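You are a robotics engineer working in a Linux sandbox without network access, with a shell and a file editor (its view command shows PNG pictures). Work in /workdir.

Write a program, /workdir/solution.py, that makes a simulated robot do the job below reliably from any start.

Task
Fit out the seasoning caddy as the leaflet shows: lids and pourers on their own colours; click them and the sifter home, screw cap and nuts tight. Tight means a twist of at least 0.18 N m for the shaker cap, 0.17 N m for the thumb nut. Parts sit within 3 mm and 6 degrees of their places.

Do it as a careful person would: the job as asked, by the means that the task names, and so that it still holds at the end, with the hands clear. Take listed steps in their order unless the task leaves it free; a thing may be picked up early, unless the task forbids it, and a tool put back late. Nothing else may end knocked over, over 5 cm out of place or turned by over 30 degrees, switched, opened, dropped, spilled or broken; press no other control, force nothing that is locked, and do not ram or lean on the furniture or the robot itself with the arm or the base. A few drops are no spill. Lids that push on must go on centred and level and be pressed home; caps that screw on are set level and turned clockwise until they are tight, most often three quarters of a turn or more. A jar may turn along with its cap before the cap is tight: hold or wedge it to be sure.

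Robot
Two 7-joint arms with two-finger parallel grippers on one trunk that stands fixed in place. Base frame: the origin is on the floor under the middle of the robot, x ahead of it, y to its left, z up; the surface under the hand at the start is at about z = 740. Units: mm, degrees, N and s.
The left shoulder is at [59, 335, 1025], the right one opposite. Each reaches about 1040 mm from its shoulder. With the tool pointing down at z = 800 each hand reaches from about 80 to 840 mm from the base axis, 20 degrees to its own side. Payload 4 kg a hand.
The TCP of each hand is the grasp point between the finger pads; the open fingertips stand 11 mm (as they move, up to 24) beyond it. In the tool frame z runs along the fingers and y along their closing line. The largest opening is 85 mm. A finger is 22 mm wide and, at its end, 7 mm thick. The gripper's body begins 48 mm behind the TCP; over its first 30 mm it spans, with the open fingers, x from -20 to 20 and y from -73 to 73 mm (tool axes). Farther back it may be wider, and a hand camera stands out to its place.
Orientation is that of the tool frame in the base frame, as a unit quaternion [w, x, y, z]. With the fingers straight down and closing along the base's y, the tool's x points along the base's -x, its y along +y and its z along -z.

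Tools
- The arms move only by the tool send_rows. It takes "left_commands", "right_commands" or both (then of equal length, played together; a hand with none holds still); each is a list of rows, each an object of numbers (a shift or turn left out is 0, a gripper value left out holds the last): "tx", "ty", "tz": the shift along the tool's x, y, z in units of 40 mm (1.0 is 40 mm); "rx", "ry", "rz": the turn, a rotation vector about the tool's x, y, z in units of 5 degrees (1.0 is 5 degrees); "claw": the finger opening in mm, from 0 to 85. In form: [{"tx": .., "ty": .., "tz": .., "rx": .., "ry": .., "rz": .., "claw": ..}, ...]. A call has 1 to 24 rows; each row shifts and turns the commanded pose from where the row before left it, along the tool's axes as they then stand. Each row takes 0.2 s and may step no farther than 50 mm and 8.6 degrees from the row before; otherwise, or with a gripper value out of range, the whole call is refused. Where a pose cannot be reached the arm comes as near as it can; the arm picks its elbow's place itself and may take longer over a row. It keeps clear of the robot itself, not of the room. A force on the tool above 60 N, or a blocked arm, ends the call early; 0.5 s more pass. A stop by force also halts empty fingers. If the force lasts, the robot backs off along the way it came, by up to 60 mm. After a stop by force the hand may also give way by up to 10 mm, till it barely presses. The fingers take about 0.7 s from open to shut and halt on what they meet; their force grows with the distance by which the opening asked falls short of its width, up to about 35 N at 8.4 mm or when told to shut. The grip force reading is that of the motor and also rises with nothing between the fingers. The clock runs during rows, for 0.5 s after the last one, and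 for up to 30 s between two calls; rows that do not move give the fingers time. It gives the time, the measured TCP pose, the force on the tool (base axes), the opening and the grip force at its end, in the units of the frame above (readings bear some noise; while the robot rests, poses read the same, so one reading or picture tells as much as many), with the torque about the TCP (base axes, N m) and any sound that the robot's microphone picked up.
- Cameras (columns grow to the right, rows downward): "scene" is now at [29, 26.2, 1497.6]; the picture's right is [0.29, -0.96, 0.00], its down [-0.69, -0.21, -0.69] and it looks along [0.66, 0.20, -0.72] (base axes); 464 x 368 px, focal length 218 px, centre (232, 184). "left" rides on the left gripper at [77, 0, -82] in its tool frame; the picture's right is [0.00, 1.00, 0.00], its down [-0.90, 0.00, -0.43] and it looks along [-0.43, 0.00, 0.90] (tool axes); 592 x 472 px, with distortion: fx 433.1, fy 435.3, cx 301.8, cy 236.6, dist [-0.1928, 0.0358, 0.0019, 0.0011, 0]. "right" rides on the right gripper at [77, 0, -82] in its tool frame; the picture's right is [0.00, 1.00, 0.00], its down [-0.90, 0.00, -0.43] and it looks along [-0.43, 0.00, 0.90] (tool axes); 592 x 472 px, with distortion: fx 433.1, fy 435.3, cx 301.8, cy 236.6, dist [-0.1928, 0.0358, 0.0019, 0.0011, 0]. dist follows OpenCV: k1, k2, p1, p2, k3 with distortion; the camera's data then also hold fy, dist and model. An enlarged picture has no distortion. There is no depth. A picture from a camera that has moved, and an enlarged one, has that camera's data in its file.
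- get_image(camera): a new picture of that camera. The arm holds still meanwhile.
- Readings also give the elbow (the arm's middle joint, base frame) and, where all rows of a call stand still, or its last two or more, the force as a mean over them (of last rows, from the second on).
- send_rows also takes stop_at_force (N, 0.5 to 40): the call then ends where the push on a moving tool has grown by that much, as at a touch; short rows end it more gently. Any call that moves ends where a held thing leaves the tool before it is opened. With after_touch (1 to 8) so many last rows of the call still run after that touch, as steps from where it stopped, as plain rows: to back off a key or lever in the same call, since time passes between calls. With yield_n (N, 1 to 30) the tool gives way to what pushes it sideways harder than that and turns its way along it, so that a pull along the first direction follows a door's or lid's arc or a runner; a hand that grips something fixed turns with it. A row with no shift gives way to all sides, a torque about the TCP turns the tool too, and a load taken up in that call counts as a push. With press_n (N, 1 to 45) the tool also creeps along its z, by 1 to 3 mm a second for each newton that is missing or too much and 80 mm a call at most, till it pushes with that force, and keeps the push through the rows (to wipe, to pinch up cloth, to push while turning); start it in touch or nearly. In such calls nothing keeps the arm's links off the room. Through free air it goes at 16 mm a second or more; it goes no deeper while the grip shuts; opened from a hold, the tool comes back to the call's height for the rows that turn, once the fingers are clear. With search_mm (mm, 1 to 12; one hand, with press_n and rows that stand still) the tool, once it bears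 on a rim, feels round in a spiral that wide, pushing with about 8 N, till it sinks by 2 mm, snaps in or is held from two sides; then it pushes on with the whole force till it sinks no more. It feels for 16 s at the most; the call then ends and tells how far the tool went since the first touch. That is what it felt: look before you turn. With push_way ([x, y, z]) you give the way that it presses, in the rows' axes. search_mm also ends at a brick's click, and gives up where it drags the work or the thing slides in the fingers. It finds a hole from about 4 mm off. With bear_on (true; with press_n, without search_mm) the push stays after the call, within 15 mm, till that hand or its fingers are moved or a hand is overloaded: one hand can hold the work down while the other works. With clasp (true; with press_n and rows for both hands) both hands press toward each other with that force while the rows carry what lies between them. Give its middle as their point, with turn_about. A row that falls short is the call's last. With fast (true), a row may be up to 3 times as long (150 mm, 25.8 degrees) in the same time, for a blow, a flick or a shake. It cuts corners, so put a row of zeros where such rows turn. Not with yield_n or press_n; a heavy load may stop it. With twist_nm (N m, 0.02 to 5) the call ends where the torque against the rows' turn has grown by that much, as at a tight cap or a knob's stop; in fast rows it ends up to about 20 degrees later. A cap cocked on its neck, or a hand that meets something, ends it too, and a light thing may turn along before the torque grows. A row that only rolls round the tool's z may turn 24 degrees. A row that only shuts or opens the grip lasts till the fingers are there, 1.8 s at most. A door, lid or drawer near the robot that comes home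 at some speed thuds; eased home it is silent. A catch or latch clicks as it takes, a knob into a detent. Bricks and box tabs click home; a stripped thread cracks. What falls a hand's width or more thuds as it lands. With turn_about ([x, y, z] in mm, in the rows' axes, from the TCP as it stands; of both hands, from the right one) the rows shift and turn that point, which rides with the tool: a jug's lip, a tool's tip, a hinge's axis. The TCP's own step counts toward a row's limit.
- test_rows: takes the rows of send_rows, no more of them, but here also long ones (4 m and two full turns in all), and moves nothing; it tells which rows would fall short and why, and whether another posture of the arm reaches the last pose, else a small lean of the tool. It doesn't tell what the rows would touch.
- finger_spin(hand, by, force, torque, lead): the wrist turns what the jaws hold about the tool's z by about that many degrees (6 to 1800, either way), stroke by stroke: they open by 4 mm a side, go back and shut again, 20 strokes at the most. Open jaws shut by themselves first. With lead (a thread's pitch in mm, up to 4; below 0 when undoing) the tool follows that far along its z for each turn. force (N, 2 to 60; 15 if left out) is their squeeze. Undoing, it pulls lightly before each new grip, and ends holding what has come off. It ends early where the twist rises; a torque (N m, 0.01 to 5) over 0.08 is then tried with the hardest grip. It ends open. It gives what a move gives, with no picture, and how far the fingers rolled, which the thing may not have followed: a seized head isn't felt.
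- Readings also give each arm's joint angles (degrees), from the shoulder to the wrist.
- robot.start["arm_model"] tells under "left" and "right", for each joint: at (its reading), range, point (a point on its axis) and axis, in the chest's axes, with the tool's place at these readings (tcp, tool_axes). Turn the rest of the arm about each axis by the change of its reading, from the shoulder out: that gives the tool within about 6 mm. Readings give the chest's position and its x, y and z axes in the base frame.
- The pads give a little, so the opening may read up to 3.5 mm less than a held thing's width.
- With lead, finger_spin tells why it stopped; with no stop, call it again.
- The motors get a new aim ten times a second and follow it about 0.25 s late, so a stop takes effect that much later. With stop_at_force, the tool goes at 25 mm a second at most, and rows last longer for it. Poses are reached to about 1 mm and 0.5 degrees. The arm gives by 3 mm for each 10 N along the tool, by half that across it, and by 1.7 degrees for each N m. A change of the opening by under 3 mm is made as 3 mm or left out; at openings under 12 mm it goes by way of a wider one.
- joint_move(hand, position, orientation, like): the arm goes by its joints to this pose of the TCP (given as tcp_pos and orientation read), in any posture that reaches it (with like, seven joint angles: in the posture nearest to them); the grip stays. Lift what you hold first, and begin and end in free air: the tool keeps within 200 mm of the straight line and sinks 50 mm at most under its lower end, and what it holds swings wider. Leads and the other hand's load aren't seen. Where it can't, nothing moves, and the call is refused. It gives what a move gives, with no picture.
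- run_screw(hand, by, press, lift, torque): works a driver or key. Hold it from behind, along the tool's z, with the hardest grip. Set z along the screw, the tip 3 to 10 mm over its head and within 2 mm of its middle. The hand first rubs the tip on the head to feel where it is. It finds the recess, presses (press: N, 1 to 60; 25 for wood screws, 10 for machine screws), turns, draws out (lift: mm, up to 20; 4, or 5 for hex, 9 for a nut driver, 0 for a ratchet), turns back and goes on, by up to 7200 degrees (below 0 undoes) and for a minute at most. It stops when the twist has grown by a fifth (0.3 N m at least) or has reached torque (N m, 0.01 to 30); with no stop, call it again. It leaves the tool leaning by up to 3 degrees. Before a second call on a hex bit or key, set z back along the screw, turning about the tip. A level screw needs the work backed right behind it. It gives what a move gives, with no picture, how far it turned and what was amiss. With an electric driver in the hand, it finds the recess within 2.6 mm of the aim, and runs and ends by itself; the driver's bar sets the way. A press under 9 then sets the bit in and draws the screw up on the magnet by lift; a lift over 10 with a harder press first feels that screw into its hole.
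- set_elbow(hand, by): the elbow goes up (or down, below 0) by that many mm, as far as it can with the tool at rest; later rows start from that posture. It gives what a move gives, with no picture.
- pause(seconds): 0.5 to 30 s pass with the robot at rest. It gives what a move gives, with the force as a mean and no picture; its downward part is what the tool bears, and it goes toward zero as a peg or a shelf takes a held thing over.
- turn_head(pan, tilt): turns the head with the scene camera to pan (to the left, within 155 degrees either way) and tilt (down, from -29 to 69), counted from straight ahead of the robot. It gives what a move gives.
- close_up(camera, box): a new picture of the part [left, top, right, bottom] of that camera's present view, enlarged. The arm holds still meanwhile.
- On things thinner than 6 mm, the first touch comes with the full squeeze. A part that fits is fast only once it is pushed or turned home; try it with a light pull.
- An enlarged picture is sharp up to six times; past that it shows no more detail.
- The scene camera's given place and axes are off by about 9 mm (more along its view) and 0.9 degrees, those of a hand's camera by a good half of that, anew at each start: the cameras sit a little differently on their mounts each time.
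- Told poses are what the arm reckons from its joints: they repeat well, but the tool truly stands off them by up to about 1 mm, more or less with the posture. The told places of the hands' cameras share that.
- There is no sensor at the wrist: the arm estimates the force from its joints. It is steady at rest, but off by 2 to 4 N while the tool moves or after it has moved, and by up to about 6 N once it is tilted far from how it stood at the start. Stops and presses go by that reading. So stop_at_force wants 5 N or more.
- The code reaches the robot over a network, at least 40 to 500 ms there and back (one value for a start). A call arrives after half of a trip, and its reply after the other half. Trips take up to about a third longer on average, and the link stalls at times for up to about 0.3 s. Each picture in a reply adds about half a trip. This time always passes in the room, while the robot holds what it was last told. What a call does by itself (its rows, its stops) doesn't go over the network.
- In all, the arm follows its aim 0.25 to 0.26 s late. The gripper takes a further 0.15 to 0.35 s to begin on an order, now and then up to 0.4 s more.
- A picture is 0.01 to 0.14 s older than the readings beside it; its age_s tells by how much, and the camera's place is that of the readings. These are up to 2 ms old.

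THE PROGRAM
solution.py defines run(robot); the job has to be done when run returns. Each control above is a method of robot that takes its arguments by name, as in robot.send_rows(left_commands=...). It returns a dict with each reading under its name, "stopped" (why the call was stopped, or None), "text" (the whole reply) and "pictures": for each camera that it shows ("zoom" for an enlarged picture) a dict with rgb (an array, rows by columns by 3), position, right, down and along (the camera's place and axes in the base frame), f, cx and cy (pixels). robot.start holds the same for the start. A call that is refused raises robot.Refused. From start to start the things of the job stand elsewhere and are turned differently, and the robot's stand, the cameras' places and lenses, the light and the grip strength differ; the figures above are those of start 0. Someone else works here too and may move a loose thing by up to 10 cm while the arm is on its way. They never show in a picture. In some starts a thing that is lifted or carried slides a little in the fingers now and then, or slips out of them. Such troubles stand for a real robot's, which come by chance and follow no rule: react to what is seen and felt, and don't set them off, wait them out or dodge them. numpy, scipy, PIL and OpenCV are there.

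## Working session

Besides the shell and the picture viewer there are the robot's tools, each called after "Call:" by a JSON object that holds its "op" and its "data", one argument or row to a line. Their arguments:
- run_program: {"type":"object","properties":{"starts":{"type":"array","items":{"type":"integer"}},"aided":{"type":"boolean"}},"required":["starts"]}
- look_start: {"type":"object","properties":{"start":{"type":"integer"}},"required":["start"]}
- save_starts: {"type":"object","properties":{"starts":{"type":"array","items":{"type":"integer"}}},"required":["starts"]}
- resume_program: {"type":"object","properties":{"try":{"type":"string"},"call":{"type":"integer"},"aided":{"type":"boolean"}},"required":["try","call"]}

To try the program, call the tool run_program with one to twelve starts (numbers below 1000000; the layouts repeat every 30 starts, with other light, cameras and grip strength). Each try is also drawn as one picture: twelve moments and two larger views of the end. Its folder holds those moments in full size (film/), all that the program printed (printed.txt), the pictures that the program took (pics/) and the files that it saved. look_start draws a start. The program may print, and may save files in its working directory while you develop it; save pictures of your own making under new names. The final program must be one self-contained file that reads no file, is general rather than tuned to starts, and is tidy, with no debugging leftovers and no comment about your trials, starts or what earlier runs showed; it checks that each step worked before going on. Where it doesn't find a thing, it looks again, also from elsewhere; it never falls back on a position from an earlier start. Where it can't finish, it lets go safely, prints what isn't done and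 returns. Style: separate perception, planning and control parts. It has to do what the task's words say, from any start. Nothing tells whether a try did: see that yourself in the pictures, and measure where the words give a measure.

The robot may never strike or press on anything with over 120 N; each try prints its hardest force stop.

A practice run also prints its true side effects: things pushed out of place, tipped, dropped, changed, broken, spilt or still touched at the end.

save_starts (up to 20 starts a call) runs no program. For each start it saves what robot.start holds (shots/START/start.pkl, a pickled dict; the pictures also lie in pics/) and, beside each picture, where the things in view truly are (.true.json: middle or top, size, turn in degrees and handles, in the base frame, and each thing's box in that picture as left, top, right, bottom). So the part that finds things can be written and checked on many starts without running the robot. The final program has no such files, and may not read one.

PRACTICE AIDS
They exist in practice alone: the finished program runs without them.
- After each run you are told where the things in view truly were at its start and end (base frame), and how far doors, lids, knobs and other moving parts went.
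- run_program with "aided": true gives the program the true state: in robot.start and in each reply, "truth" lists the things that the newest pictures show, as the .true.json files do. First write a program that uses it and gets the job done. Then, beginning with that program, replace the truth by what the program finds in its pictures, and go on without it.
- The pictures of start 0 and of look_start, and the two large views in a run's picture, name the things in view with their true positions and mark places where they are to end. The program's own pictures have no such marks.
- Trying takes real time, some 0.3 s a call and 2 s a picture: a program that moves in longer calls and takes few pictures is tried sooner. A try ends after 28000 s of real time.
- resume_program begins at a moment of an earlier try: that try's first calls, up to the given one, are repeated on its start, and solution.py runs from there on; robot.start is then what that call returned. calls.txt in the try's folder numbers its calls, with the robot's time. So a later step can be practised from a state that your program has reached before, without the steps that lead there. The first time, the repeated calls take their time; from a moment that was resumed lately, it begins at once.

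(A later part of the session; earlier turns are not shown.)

```bash
cd /workdir; wc -l src/*.py; cat src/f_job.py
```

```text
   132 src/a_geom.py
   262 src/b_models.py
   546 src/c_percept.py
   476 src/d_plan.py
   191 src/e_ctrl.py
   723 src/f_job.py
  2330 total
# ====================================================================== the job: getting about, finding, carrying

LOOKOUTS = {'left': [(680, 200), (560, 500), (720, 500)], 'right': [(780, -130), (560, -130)]}
MORE_LOOKOUTS = {'left': [(500, 200), (580, 720), (760, 650)], 'right': [(560, -380), (780, -380), (520, 40)]}
FAINT, SURE = 0.18, 0.27                   # merits of a pose that a hunt has found


class Workplace:
    """The two hands and the things on the table: finds the things, picks them up and puts them down."""

    def __init__(self, robot):
        self.link = Link(robot)
        self.hands = {side: Hand(self.link, side) for side in ('left', 'right')}
        self.left, self.right = self.hands.values()
        self.tray, self.handle = Thing('tray', TRAY, 'walnut'), Thing('handle', HANDLE, 'walnut')
        self.long = Thing('long divider', LONG_DIVIDER, 'bamboo')
        self.shorts = [Thing('short divider', SHORT_DIVIDER, 'bamboo') for _ in range(2)]
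        self.back_row = [Thing('black cruet', CRUET, 'black'), Thing('green cruet', CRUET, 'green'),
                         Thing('shaker', SHAKER, 'red')]
        self.stoppers = [Thing('black pourer', POURER, 'black'), Thing('green pourer', POURER, 'green'),
                         Thing('sifter', SIFTER, 'dotted')]
        self.cap = Thing('cap', CAP, 'red')
        self.pots, self.lids = ([Thing(f'{colour} {name}', model, colour) for colour in ('blue', 'pink', 'yellow')]
                                for name, model in (('pot', POT), ('lid', LID)))
        self.nuts = [Thing('thumb nut', NUT, 'brass') for _ in range(2)]
        self.things = [self.tray, self.handle, self.long, *self.shorts, *self.back_row, *self.stoppers, self.cap,
                       *self.pots, *self.lids, *self.nuts]
        self.rack, self.leaflet = Thing('rack', RACK, 'bamboo'), Thing('leaflet', LEAFLET, 'printed')
        self.plate, self.ground = Thing('name plate', PLATE, 'brass'), None

    def known(self, *but):
        """The things whose places are known, but for these and those in the hands."""
        held = [hand.load for hand in self.hands.values()]
        return [thing for thing in [*self.things, self.plate, self.rack, self.leaflet]
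                if thing.pose is not None and not thing.is_lost and thing not in [*but, *held]]

    def obstacles(self, *but):
        return obstacle_points(self.known(*but))

    # ---------------------------------------------------------------- getting about

    def travel(self, hand, goal, opening=None):
        """Like fly, but the other hand makes room first."""
        other = self.hands[OTHER[hand.side]]
        if other.load is None:
            self.park(other)
        self.fly(hand, goal, opening)

    def fly(self, hand, goal, opening=None):
        """Takes a hand over the things to a pose; an arm that gets into a tangle starts afresh."""
        step = 25 if hand.load else 45
        for _ in range(2):
            way = self.way_to(hand, goal, opening)
            if way[0][2, 3] > hand.aim[2, 3] + 1:
                hand.glide(way[0], step)
            hand.glide(way[-1], step, via=way[1:-1], claw=opening)
            if hand.is_at(way[-1], 12) and (hand.load or not hand.is_flipped):
                return hand.is_at(goal, 2.5) or hand.go(goal, step)
            note('UNFOLD', hand.read('joint angles'))
            hand.unfold(parking(hand.side))
        raise Trouble(f'the {hand.side} hand fell short of its goal')

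    def way_to(self, hand, goal, opening):
        """A load is kept low, and over free table where that can be."""
        points, bodies = self.obstacles(), hand.bodies(max(hand.opening, opening or 0))
        if hand.load:
            track = self.ground.track(*[(pose @ hand.grip)[:2, 3] for pose in (hand.aim, goal)], points[::4])
            way = route(hand.side, hand.aim, goal, bodies, points[::2], track)
            if all(reaches(hand.side, pose) for pose in way):
                return way
        return route(hand.side, hand.aim, goal, bodies, points[::2])

    def park(self, hand):
        if not hand.is_at(parking(hand.side), 20):
            self.fly(hand, parking(hand.side))

    def look_down(self, hand, spot, height=440):
        self.travel(hand, camera_over(hand.side, spot, height), None if hand.load else 85)
        return hand.look()

    # ---------------------------------------------------------------- finding things

    def take_stock(self):
        """Surveys the table; afresh, if that fails."""
        for _ in range(2):
            try:
                return self.survey()
            except Trouble as trouble:
                print(f'Setback with the survey: {trouble}.')
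                self.plate.unmount()
                for thing in [*self.things, self.plate]:
                    thing.pose = None
        return self.survey()

    def survey(self):
        """Finds the tray, sets both cameras right by it, and finds all the parts."""
        view = self.find_tray()
        middle = self.tray.position + Z * WALL
        ahead = bearing('left', middle)
        self.set_camera(self.left, (5, 5, 0.5, 0, 0, 1),
                        [frame(middle + Z * 135, pointing(ahead + yaw)) for yaw in (300, 210, 120, 30)]
                        + [camera_toward(middle, 280, pointing(ahead + 70, -20)), camera_over('left', middle, 330)])
        views = [view] + [self.look_down(self.left, spot) for spot in LOOKOUTS['left'][1:]]
        view.pose = view.tool @ CAMERA @ offset(self.left.mount)
        self.park(self.left)
        ahead = bearing('right', middle)
        self.set_camera(self.right, (0.7, 0.7, 0.5, 0, 0, 0.1),
                        [camera_toward(middle, 380, pointing(ahead - 35, -15)),
                         camera_toward(middle, 260, pointing(ahead - 150, 35)),
                         camera_toward(middle, 400, pointing(ahead - 180, 50)),
                         camera_toward(middle, 260, pointing(ahead - 205, 40))])
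        views += [self.look_down(self.right, spot) for spot in LOOKOUTS['right']]
        self.plate.pose = self.tray.pose
        self.plate.mount_on(self.tray)
        identify(views, [thing for thing in self.things if thing.pose is None], self.known())
        self.ground = Ground(self.known())
        for thing in self.things:
            if thing.pose is None:
                self.search(thing)
        self.ground = Ground(self.things)
        self.shorts.sort(key=lambda short: np.linalg.norm(short.position - self.long.position))
        along = np.cross(self.shorts[0].position - self.long.position, Z) @ self.shorts[0].pose[:3, 0]
        self.rack.pose = self.shorts[0].pose @ standing(-Z * RACK_FLOOR, 0 if along > 0 else 180)
        self.leaflet.pose = frame(self.handle.position)

    def find_tray(self):
        """Returns the view that showed it."""
        for side, spot in self.lookouts():
            view = self.look_down(self.hands[side], spot)
            if identify([view], [self.tray], self.known(self.tray)):
                if not faces_front(view, self.tray.pose):
                    self.tray.pose = self.tray.pose @ standing((0, 0, 0), 180)
                return view
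        raise Trouble('the tray was not found')

    def set_camera(self, hand, tray_doubt, poses):
        views, shifts = [], []
        for pose in poses:
            hand.move(pose, 45)
            views.append(hand.look())
            shifts.append(views[-1].tool[:3, 3] - hand.pose[:3, 3])
        hand.camera_shift = hand.camera_shift + np.mean(shifts, axis=0)
        for view in views:
            view.tool = shifted(view.tool, -np.mean(shifts, axis=0))
        pose = shifted(self.tray.pose, Z * (TABLE - self.tray.position[2]))
        mount = hand.mount
        for _ in range(3):
            mount, found, support = calibrate(views, pose, tray_doubt, mount)
            pose = found if hand is self.left else pose
        note('camera', hand.side, mount, hand.camera_shift, found[:3, 3], heading(found[:3, 0]), support)
        if support < 0.5:
            raise Trouble(f'the {hand.side} camera could not be set by the tray')
        hand.mount, self.tray.pose = mount, shifted(pose, Z * (TABLE - pose[2, 3]))

    def lookouts(self, near=None):
        """Places to look down from, each with its hand; from `near` outward, if that is given."""
        spots = [(side, spot) for table in (LOOKOUTS, MORE_LOOKOUTS) for side in table for spot in table[side]]
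        if near is None:
            return spots
        return [(nearest_side(near), near[:2]), *sorted(spots, key=lambda item: np.linalg.norm(item[1] - near[:2]))]

    def search(self, thing):
        """Looks for a thing where it was last, then from one lookout after another, and follows up each clue."""
        last, visited, best = None if thing.pose is None else thing.middle, [], (None, FAINT)
        for side, spot in self.lookouts(last):
            view = self.look_down(self.hands[side], spot)
            if last is None and identify([view], [thing], self.known()):
                return
            self.refresh(self.tray, view, 5.0)
            spots = likely_spots([view], thing, self.known(thing), np.array([*spot, TABLE]) if last is None else last, self.ground)
            for clue in spots[:3] + ([] if last is None else [last * (1, 1, 0) + Z * (TABLE + 20)]):
                if all(np.linalg.norm(clue - other) > 60 for other in visited):
                    visited.append(clue)
                    best = max(best, self.hunt(thing, clue), key=lambda result: result[1])
                if best[1] > SURE:
                    break
            if best[1] > SURE or len(visited) > 7:
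                break
        if best[0] is None:
            raise Trouble(f'the {thing.name} was not found')
        thing.pose, thing.base, thing.is_lost = best[0], best[0][2, 3], False

    def hunt(self, thing, spot):
        """Looks at a spot from several sides, and again if the thing shows elsewhere.

        Returns the thing's likeliest pose, and its merit.
        """
        distance = 270 + np.ptp(thing.model.cloud, axis=0).max() / 3
        for _ in range(2):
            hand, views = self.hands[nearest_side(spot)], []
            for pose in viewpoints(hand.side, spot, distance, self.known(thing)):
                self.travel(hand, pose, 85)
                views.append(hand.look())
            pose, merit = find_anyhow(views, thing, self.known(thing), spot, self.ground)
            note('hunt', thing.name, spot, len(views), merit, *([] if pose is None else [pose[:3, 3], angle_between(pose[:3, 2], Z)]), truth_near(thing))
            if merit < FAINT:
                break
            aimed_at, spot = spot, apply(pose, thing.model.patch.mean(0))
            if np.linalg.norm((spot - aimed_at)[:2]) < 70:
                break
        return pose, merit

    def refresh(self, thing, view, doubt=3.0, least=0.35):
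        """Measures anew where a resting thing is. Returns whether the view shows it there."""
        others = self.known(thing)
        for hand in self.hands.values():
            if hand.load not in (None, thing):
                hand.load.pose = hand.pose @ hand.grip
                others.append(hand.load)
        pose, support = remeasure(thing, view, doubt, others)
        note('refresh', thing.name, pose[:3, 3] - thing.position, heading((pose @ inverse(thing.pose))[:3, 0]), support)
        if support < (0.5 if thing is self.tray else least):
            return False
        thing.move_to(pose)
        return True

    def check_tray(self):
        """Measures the tray from above, with a hand that holds something if there is one. Returns the view."""
        hand = self.right if self.right.load else self.left
        view = self.look_down(hand, self.tray.position, 400 if hand.load else 320)
        if not self.refresh(self.tray, view, 5.0) and not self.refresh(self.tray, view, 12.0):
            for pose in tray_guesses(view, self.tray):
                self.tray.move_to(pose)
                if self.refresh(self.tray, view, 5.0):
                    return self.look_down(hand, self.tray.position, 400 if hand.load else 320)
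            raise Trouble('the tray is not where it was')
        return view

    # ---------------------------------------------------------------- taking and bringing

    def take(self, thing, goal, sides, leans):
        """Grips a thing in a way that suits its goal. Returns the hand and the goal, turned as planned."""
        for _ in range(8):
            was_sought = thing.is_lost
            if thing.is_lost:
                self.search(thing)
            plan = thing.is_upright and plan_transfer(thing, goal, self.obstacles(thing, self.leaflet), sides, leans)
            if not plan:
                self.rescue(thing)
            elif self.pick(thing, plan[0], was_sought):
                return self.hands[plan[0].side], plan[1]
        raise Trouble(f'the {thing.name} could not be gripped')

    def pick(self, thing, grasp, is_sure):
        """Comes to a thing, looks at it once more, grips and lifts it. Returns whether that worked."""
        hand, before, others = self.hands[grasp.side], thing.position, self.known(thing)
        note('pick', thing.name, grasp.side, grasp.width, coordinates(grasp.side, thing.pose @ grasp.pose))
        self.travel(hand, backed_off(thing.pose @ grasp.pose, 80), grasp.opening)
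        view = hand.look()
        is_seen = (self.refresh(thing, view, 2.5, 0.55) or thing.is_upright and identify([view], [thing], others, before, 25)
                   or self.refresh(thing, view, 2.5))
        thing.is_lost = not (is_seen or is_sure)
        if thing.is_lost or np.linalg.norm(thing.position - before) > 6:
            return False
        tool = thing.pose @ grasp.pose
        hand.go(backed_off(tool, 45))
        if not hand.move(tool, 6, stop_at_force=10) or np.linalg.norm(hand.pose[:3, 3] - tool[:3, 3]) < 3:
            hand.claw(0)
            note('grip', hand.opening, hand.read('grip_force'))
            if hand.holds(grasp):
                view = hand.look()
                self.refresh(thing, view, 1.5, 0.45)
                hand.take_on(thing, grasp, inverse(view.tool) @ thing.pose, thing.pose)
                note('held', (hand.grip @ grasp.pose)[:3, 3])
                hand.go(shifted(hand.aim, Z * 25), 8)
                return True
            hand.claw(grasp.opening)
        hand.move(backed_off(tool, 80), 15)
        thing.is_lost = True
        return False

    def bring(self, hand, goal, target, entry):
        """Carries the held thing to `entry` mm over its goal, which rides with the target. Returns the goal."""
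        local = inverse(target.pose) @ goal
        for is_last in (False, True):
            outlook = shifted(backed_off(target.pose @ local @ inverse(hand.grip), 60 + entry / 2), Z * entry / 2)
< truncated lines 285-432 >
...eeps coming."""
        setbacks = Counter()
        while setbacks.total() < 8 and max(setbacks.values(), default=0) < 4:
            try:
                if setbacks:
                    self.let_go()
                    self.check_tray()
                return step(thing, where)
            except Trouble as trouble:
                note('TROUBLE', trouble)
                print(f'Setback with the {thing.name}: {trouble}.')
                setbacks[str(trouble)] += 1
        raise Trouble(f'the {thing.name} could not be fitted')

    def leave(self):
        """Puts down what is still held, and takes both hands clear."""
        self.let_go()
        for hand in self.hands.values():
            self.park(hand)

    # ---------------------------------------------------------------- dividers and jars

    def side_view(self, point, way, lean, distance):
        """A picture by the right hand of what the left one holds, laid onto the tray that it shows as well."""
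        axes = pointing(heading(self.tray.pose[:3, 1]) + way + 180, lean)
        if np.linalg.norm(self.right.aim - camera_toward(point, distance, axes)) > 10:
            self.right.move(camera_toward(point, distance, axes), 45, claw=85)
        view = self.right.look()
        self.left.check_load()
        self.left.load.pose = self.left.pose @ self.left.grip
        seen, support = fit_pose(TRAY, self.tray.pose, [view], (2.5, 2.5, 2, 0.3, 0.3, 0.4), [*self.known(self.tray), self.left.load])
        note('side view', seen[:3, 3] - self.tray.position, support)
        view.move_by(self.tray.pose @ inverse(seen))
        return view

    def fit_divider(self, divider, place):
        """The other hand checks how the divider lies in the fingers, and then how it sits in the tray."""
        hand, goal = self.take(divider, self.tray.pose @ place, ['left'], (0, 10, 20))
        place = inverse(self.tray.pose) @ goal
        for _ in range(3):
            goal = self.bring(hand, self.tray.pose @ place, self.tray, 64)
            seen, support = self.sight_divider(divider, goal, hand.pose @ hand.grip, (0, 8, 16))
            slide = inverse(divider.pose) @ seen
            if support < 0.35 or slide[2, 3] < -8:
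                raise Trouble('it has slid in the fingers')
            hand.grip = hand.grip @ frame(slide[:3, 3] * (1, 0, 1), rotation(rotation_vector(slide[:3, :3]) * Y))
            if self.slot_in(hand, goal):
                seen, support = self.sight_divider(divider, goal, goal, (0, -8, -16))
                if support > 0.3 and apply(seen, divider.model.patch)[:, 2].max() < goal[2, 3] + DIVIDER_HEIGHT + 8:
                    break
            note('SLOT FAILED')
            hand.resync()
            hand.move(shifted(hand.aim, Z * (goal[2, 3] + 64 - (hand.aim @ hand.grip)[2, 3])), 5)
        else:
            raise Trouble('it did not go into its slot')
        self.release(hand, goal)
        divider.mount_on(self.tray)
        self.check_tray()

    def sight_divider(self, divider, goal, pose, sinkings):
        view = self.side_view(goal[:3, 3] + Z * 45, 45, 70, 300)
        return divider_seen(view, divider, pose, self.known(), sinkings)

    def slot_in(self, hand, goal):
        """Feels the held divider into its slot. Returns whether the hand got all the way down."""
        for stage in slotting(hand.load.model):
            tools = [goal @ pose @ inverse(hand.grip) for pose in stage]
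            stopped = hand.move(tools[-1], 1.5, 0.4, via=tools[:-1], touching=True, stop_at_force=12)
            height, reached = stage[-1][2, 3], (inverse(goal) @ hand.pose @ hand.grip)[2, 3]
            note('slide to', stage[-1][:3, 3], (inverse(goal) @ hand.pose @ hand.grip)[:3, 3], hand.read('force'))
            if reached > max(height + 2.5, 6) or stopped and height > 3:
                return False
        return True

    def stand_jar(self, jar, place):
        hand, goal = self.take(jar, self.tray.pose @ place, ['right', 'left'], range(0, 55, 5))
        goal = self.bring(hand, goal, self.tray, 52)
        self.lower(hand, goal, 8, 2.5)
        self.release(hand, goal)
        jar.is_lost = not self.refresh(jar, hand.look(), 2.0, 0.22)
        if jar.is_lost:
            raise Trouble('it does not stand in its cell')
        jar.mount_on(self.tray)

    def measure_jars(self):
        """Returns how far each jar in the tray is from the middle of its cell, in the base frame."""
        view, misses = self.check_tray(), {}
        for jar, cell in self.cells().items():
            if jar.carrier and self.refresh(jar, view, 2.5, 0.3):
                misses[jar] = (jar.position - apply(self.tray.pose, cell[:3, 3])) * (1, 1, 0)
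        note('jars', *[miss[:2] for miss in misses.values()])
        return misses

    def centre_jars(self):
        """Slides each closed jar that stands off its place there, by its closure."""
        hand = self.left
        for _ in range(3):
            astray = {jar: miss for jar, miss in self.measure_jars().items() if jar.riders and np.linalg.norm(miss) > 1.8}
            for jar, miss in astray.items():
                closure = jar.riders[-1]
                width, height = GRIPS[closure.model]
                grip = plan_upright(closure.position + Z * (height + fingertip(width)), width + 12, self.obstacles(jar, *jar.riders))
                self.travel(hand, backed_off(grip, 40), width + 12)
                hand.go(grip, 6, stop_at_force=10)
                hand.claw(0)
                hand.move(shifted(grip, -miss), 1, touching=True)
                hand.claw(width + 12)
                hand.go(backed_off(hand.aim, 40), 10)
                jar.move_to(shifted(jar.pose, -miss))
            if not astray:
                return

    # ---------------------------------------------------------------- closures

    def set_on(self, closure, jar, height, entry):
        """Lays a closure loosely on its jar, where it rests at about that height."""
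        hand, goal = self.take(closure, frame(jar.position + Z * height), ['left', 'right'], range(0, 45, 5))
        goal = self.bring(hand, goal, jar, entry)
        self.lower(hand, goal)
        self.release(hand, goal)
        closure.mount_on(jar)

    def confirm_on(self, closure, view):
        """Measures a closure that was laid on, and gives it up for lost if the view doesn't show it there."""
        if not self.refresh(closure, view, 1.5, 0.25):
            closure.unmount()
            closure.is_lost = True
            raise Trouble('it does not lie where it was put')

    def click_on(self, closure, jar):
        """Presses a closure home with the fingertips, till its click is heard."""
        depth, top, opening = {POURER: (8, 20.3, 13), SIFTER: (7, 11.3, 13), LID: (6.7, 25.5, 0)}[closure.model]
        hand, seat = self.left, jar.model.height - depth
        if not closure.carrier:
            self.link.sounds.clear()
            self.set_on(closure, jar, seat + 1.5, depth + 6)
        touch = plan_upright(closure.position + Z * (top + fingertip(opening)), opening, self.obstacles(closure, jar))
        self.travel(hand, backed_off(touch, 50), 60)
        before = closure.position
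        self.confirm_on(closure, hand.look())
        touch = shifted(touch, closure.position - before)
        hand.claw(opening)
        hand.go(backed_off(touch, 5), 10)
        for push in range(4, 30, 4):
            hand.move(hand.pressing(touch, push), 2, touching=True)
            note('press', push, hand.pose[:3, 3] - touch[:3, 3], hand.read('force'))
            if hand.read('force')[2] > (14 if self.has_clicked() else 34):
                break
        hand.move(touch, 3, touching=True)
        hand.go(backed_off(touch, 25), 10)
        hand.claw(60)
        if not self.has_clicked():
            raise Trouble('it did not click home')
        closure.pose = frame(jar.position + Z * seat)

    def has_clicked(self):
        return [sound for sound in self.link.sounds if sound in ('snap', 'pop')][-1:] == ['snap']

    def screw_cap(self, cap, shaker):
        if not cap.carrier:
            self.set_on(cap, shaker, 74.5, 17)
            self.confirm_on(cap, self.look_down(self.left, cap.position, 260))
            self.run_down(cap)
        self.tighten(cap, shaker)
        self.centre_jars()

    def run_down(self, cap):
        """Spins the cap down its thread; a light push keeps the jar from turning along."""
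        hand, yaw = self.left, bearing('left', cap.position) + 300
        for _ in range(3):
            grip = frame(cap.position + Z * (10 + fingertip(51.4)), pointing(yaw))
            self.travel(hand, backed_off(grip, 30), 64)
            hand.go(grip, 8, stop_at_force=12)
            hand.claw(0)
            hand.move(hand.pressing(grip, 9), 3, touching=True)
            end = shifted(turned(grip, -Z * 250, grip[:3, 3]), -Z * 250 / 360 * 3)
            hand.move(hand.pressing(end, 9), 3, 20, touching=True)
            note('spun', hand.pose[:3, 3] - grip[:3, 3], hand.read('force'))
            hand.move(end, 3, touching=True)
            hand.claw(64)
            cap.pose = shifted(cap.pose, -Z * 2)
            hand.go(backed_off(end, 30), 10)

    def tighten(self, cap, shaker):
        """The right hand holds the jar and feels the twist, while the left one turns till its fingers slip."""
        left, right = self.left, self.right
        cap.pose = frame(shaker.position + Z * 68.5)
        self.measure_jars()
        hold = plan_hold(shaker, self.obstacles(shaker, *shaker.riders))
        if hold is None:
            raise Trouble('there is no way to hold the shaker')
        grip = frame(shaker.position + Z * (81 + fingertip(51.4)), pointing(heading(hold[:3, 2]) + 220))
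        self.fly(left, backed_off(grip, 170), 64)
        self.fly(right, backed_off(hold, 70), 66)
        right.go(backed_off(hold, 30), 10)
        right.go(hold, 5, stop_at_force=10)
        right.claw(0)
        left.go(backed_off(grip, 30), 20)
        left.go(grip, 5, stop_at_force=10)
        tight_strokes = 0
        for _ in range(12):
            twist = left.wind_up(shaker.position, 70, 48.5, 64, right)
            note('twist', twist)
            tight_strokes += twist > 0.27
            if tight_strokes == 2:
                break
        left.go(backed_off(left.aim, 170), 20)
        right.claw(66)
        right.go(backed_off(hold, 70), 10)
        if tight_strokes < 2:
            raise Trouble('it did not get tight')

    # ---------------------------------------------------------------- handle and nuts

    def fit_handle(self, handle, place):
        """The hand that holds the handle can't see its feet, so the other one sights them onto the studs."""
        if not self.left.load:
            self.centre_jars()
        hand, goal = self.take(handle, self.tray.pose @ place, ['left'], (0, 10, 20, 30))
        goal = self.bring(hand, goal, self.tray, 24)
        holes = np.array([X, -X]) * STUD_X
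        for _ in range(3):
            self.sight_handle(hand)
            miss = apply(inverse(goal) @ handle.pose, holes) - holes
            note('holes', miss[0], miss[1])
            hand.go(shifted(goal, Z * 22) @ inverse(hand.grip), 4, turn_step=1)
            if np.abs(miss[:, :2]).max() < 2.5:
                break
        self.feel_onto_studs(hand, shifted(goal, Z * 10.5))
        self.lower(hand, goal)
        self.release(hand, goal)
        handle.mount_on(self.tray)

    def feel_onto_studs(self, hand, pose):
        """Rubs the handle's feet lightly over the studs in a spiral, so that each hole drops over its own."""
        tool = pose @ inverse(hand.grip)
        spiral = [shifted(tool, 2.6 * np.sqrt(share) * circle(1, 1260 * share)[0]) for share in np.linspace(0, 1, 43)]
        hand.glide(tool, 1.2, via=spiral, touching=True)
        note('spiral', (hand.pose @ hand.grip - pose)[:3, 3], hand.read('force'))

    def sight_handle(self, holder):
        """Measures the held handle against the tray, which each of the views shows with it."""
        views = [self.side_view(apply(self.tray.pose, np.array([end * STUD_X, 0, 48])), *lookout)
                 for end, *lookout in ((1, 97, 55, 260), (1, 42, 60, 260), (-1, 32, 70, 330))]
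        self.park(self.right)
        self.handle.pose, support = fit_pose(HANDLE, self.handle.pose, views, (2.5, 2.5, 2.5, 1.5, 1.5, 0.7),
                                             self.known(self.tray), self.handle.pose @ frame(Z * 50))
        note('handle support', support)
        holder.grip = inverse(holder.aim) @ self.handle.pose

    def screw_nut(self, nut, end):
        """Spins a nut down with a light squeeze, then winds it up with a firmer one till the fingers slip."""
        hand = self.left
        if not nut.carrier:
            if not hand.load:
                self.check_tray()
            hand, goal = self.take(nut, self.tray.pose @ frame((end * STUD_X, 0, 43)), ['left'], (0, 5, 10, 15))
            goal = self.bring(hand, goal, self.tray, 12)
            self.lower(hand, goal, 3)
            self.release(hand, goal)
            nut.mount_on(self.tray)
        axes = pointing(heading(-end * self.tray.pose[:3, 0]), -10)
        middle = frame(np.array([*nut.position[:2], TABLE + 46]) - axes[:, 2] * fingertip(24.4), axes)
        self.travel(hand, backed_off(middle, 60), 32)
        self.confirm_on(nut, hand.look())
        hand.go(middle, 6, stop_at_force=10)
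        tight_strokes = 0
        for strokes in (10, 10, 10, 3, 1, 1, 3, 3, 3, 3):
            hand.go(turned(middle, Z * 40, nut.position), 4)
            for _ in range(strokes):
                hand.ratchet(nut.position, 80, 22.0, 31.0)
            nut.pose = shifted(nut.pose, -Z * min(strokes * 0.2, nut.position[2] - TABLE - WALL - 3))
            seen, support = fit_pose(NUT, nut.pose, [hand.look()], (0.3, 0.3, 2, 0, 0, 0))
            note('nut', seen[:3, 3] - self.tray.position, support, hand.read('force'), truth_of('caddy'))
            if seen[2, 3] < TABLE + WALL + 5.5 and nut.position[2] < TABLE + WALL + 3.1:
                hand.go(turned(middle, Z * 14, nut.position), 4)
                tight_strokes += hand.wind_up(nut.position, 28, 0, 31, hand) > 0.21
            if tight_strokes == 2:
                hand.go(backed_off(hand.aim, 80), 10)
                return
        raise Trouble('it did not get tight')


def run(robot):
    job, done = Job(robot), 0
    try:
        job.take_stock()
        for thing, step, where in job.steps():
            checkpoint(job, thing)
            job.carry_out(thing, step, where)
            done += 1
        checkpoint(job, None)
        job.centre_jars()
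        print('The caddy is fitted out.')
    except Trouble as trouble:
        print(f'Stopped: {trouble}. Not done:', ', '.join(step[0].name for step in job.steps()[done:]) or 'the last check')
    try:
        job.leave()
    except Trouble as trouble:
        print(f'The hands are not clear: {trouble}.')
```

```bash
cd /workdir; sed -n 278,436p src/f_job.py
```

```text
            self.travel(hand, shifted(outlook, Z * max(lift, 0)))
            hand.check_load()
            if self.refresh(target, hand.look(), 4.0 if target is self.tray else 2.0, 0.3) or is_last:
                break
            self.refresh(target, self.check_tray())
        goal = target.pose @ local
        over = shifted(goal, Z * entry) @ inverse(hand.grip)
        hand.go(shifted(over, Z * max(0, hand.aim[2, 3] - over[2, 3])), 15)
        hand.go(over, 10)
        for _ in range(3):
            miss = inverse(goal) @ hand.pose @ hand.grip
            note('miss', miss[:3, 3] - Z * entry, rotation_vector(miss[:3, :3]))
            if np.linalg.norm(miss[:2, 3]) < 0.8 and np.linalg.norm(rotation_vector(miss[:3, :3])) < 0.8:
                break
            hand.go(shifted(over, Z * 4), 4)
            hand.go(over, 2)
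        return goal

    def lower(self, hand, goal, slack=3.5, depth=1.5):
        """Lowers the held thing till it rests, no more than `slack` over its goal. Returns its pose."""
        seat = goal @ inverse(hand.grip)
        if not hand.move(shifted(seat, Z * 5), 5, touching=True, stop_at_force=10):
            hand.move(hand.pressing(seat, depth), 1.5, touching=True, stop_at_force=10)
        height = (hand.pose @ hand.grip)[2, 3] - goal[2, 3]
        note('down', (hand.pose @ hand.grip - goal)[:3, 3], hand.read('force'))
        hand.check_load()
        if height > slack:
            raise Trouble(f'the {hand.load.name} did not go down')
        return shifted(goal, Z * height)

    def release(self, hand, pose):
        """Opens the fingers and draws the hand back to where it sees the thing."""
        hand.claw(min(hand.grasp.opening, hand.grasp.width + 10))
        hand.load.pose, hand.load.base, hand.load = pose, pose[2, 3], None
        hand.move(backed_off(hand.aim, 30), 8)
        hand.move(backed_off(hand.aim, 50), 25)

    def put_down(self, hand, pose):
        self.travel(hand, shifted(pose, Z * 25) @ inverse(hand.grip))
        self.lower(hand, pose, 99, 5)
        self.release(hand, pose)

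    # ---------------------------------------------------------------- things that have fallen

    def rescue(self, thing):
        """Stands a thing up on free table, or comes a step closer to that."""
        for hand in self.hands.values():
            self.park(hand)
        for play, spared in ((14, ()), (7, (self.leaflet,))):
            planner = RescuePlanner(thing, self.obstacles(thing, *spared), self.ground, play)
            plan = next((plan for plan in planner.plans() if self.is_in_reach(thing, plan)), None)
            if plan:
                note('rescue', thing.name, play, plan.rest[:3, 3], plan.rest[2, 2], plan.meeting is not None)
                hand = self.hands[plan.pick.side]
                if self.pick(thing, plan.pick, True):
                    self.put_down(self.hand_over(hand, plan) if plan.taker else hand, plan.rest)
                    pose, merit = self.hunt(thing, thing.middle)
                    thing.is_lost = merit < SURE
                    if not thing.is_lost:
                        thing.pose, thing.base = pose, pose[2, 3]
                return
            neighbour = self.in_the_way_of(thing)
            if neighbour:
                self.rescue(neighbour)
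                return
        raise Trouble(f'there is no way to grip the {thing.name}')

    def in_the_way_of(self, thing):
        """The nearest loose part that stands close by a fallen one, if any."""
        surface = KDTree(obstacle_points([thing]))
        gaps = {other: surface.query(obstacle_points([other]))[0].min() for other in self.known(thing)
                if other in self.things[1:] and other.is_upright and not other.carrier and not thing.is_upright}
        return min((other for other in gaps if gaps[other] < 25), key=gaps.get, default=None)

    def is_in_reach(self, thing, plan):
        moves = [(plan.pick, thing.pose, plan.rest)]
        if plan.taker:
            moves = [(plan.pick, thing.pose, plan.meeting), (plan.taker, plan.meeting, plan.rest)]
        for grasp, *poses in moves:
            first, last = (pose @ grasp.pose for pose in poses)
            if not self.hands[grasp.side].can_follow([backed_off(first, 80), first, shifted(first, Z * 60),
                                                      shifted(last, Z * 60), last, backed_off(last, 80)]):
                return False
        return True

    def hand_over(self, giver, plan):
        """Passes the held thing to the other hand, and returns that."""
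        thing, taker, tool = giver.load, self.hands[plan.taker.side], plan.meeting @ plan.taker.pose
        self.travel(giver, plan.meeting @ inverse(giver.grip))
        self.fly(taker, backed_off(tool, 90), plan.taker.opening)
        taker.go(backed_off(tool, 40), 15)
        taker.go(tool, 6, stop_at_force=12)
        taker.claw(0)
        note('taken over', taker.opening, taker.read('force'), giver.read('force'))
        if not taker.holds(plan.taker):
            raise Trouble(f'the {thing.name} could not be handed over')
        giver.claw(giver.grasp.opening)
        giver.load = None
        taker.take_on(thing, plan.taker, inverse(plan.taker.pose), plan.rest)
        giver.go(backed_off(giver.aim, 90), 10)
        return taker

    def draw_back(self):
        """Takes both hands up and out of the work; a thing that is still held stays in the fingers."""
        for hand in sorted(self.hands.values(), key=lambda hand: hand.load is not None):
            hand.resync()
            if hand.load and not hand.holds(hand.grasp):
                hand.load.pose, hand.load.is_lost, hand.load = hand.aim @ hand.grip, True, None
            if hand.load and hand.aim[2, 3] < TABLE + 240:
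                hand.move(shifted(hand.aim, Z * 50), 8)
            elif not hand.load and clearance(gripper_model(hand.opening), hand.aim, self.obstacles()) < 20:
                hand.claw(hand.opening + 10)
                hand.move(backed_off(hand.aim, 70), 8)

    def let_go(self):
        """Puts what is still held back where it was taken from."""
        self.draw_back()
        for hand in self.hands.values():
            if hand.load:
                self.put_down(hand, hand.origin)


# ====================================================================== the job: the leaflet's steps

class Job(Workplace):
    """Fits out the caddy."""

    def cells(self):
        """Each jar's place in the tray."""
        return {jar: frame((x, y, FLOOR)) for row, y in ((self.back_row, CELL_Y), (self.pots, -CELL_Y))
                for jar, x in zip(row, (-CELL_X, 0, CELL_X))}

    def steps(self):
        """The leaflet's steps in their order, each as the part, what fits it, and where."""
        cells = self.cells()
        return [(self.long, self.fit_divider, standing(Z * FLOOR)),
                *((short, self.fit_divider, standing((x, 0, FLOOR), 90)) for short, x in zip(self.shorts, (-36, 36))),
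                *((jar, self.stand_jar, cells[jar]) for jar in self.back_row),
                *((stopper, self.click_on, jar) for stopper, jar in zip(self.stoppers, self.back_row)),
                (self.cap, self.screw_cap, self.back_row[2]),
                *((pot, self.stand_jar, cells[pot]) for pot in self.pots),
                *((lid, self.click_on, pot) for lid, pot in zip(self.lids, self.pots)),
                (self.handle, self.fit_handle, frame(Z * WALL)),
                *((nut, self.screw_nut, end) for nut, end in zip(self.nuts, (-1, 1)))]

    def carry_out(self, thing, step, where):
        """Does a step. After a setback it draws back, takes stock and tries again, unless the same one keeps coming."""
        setbacks = Counter()
        while setbacks.total() < 8 and max(setbacks.values(), default=0) < 4:
            try:
                if setbacks:
                    self.let_go()
                    self.check_tray()
                return step(thing, where)
            except Trouble as trouble:
                note('TROUBLE', trouble)
                print(f'Setback with the {thing.name}: {trouble}.')
                setbacks[str(trouble)] += 1
        raise Trouble(f'the {thing.name} could not be fitted')
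```

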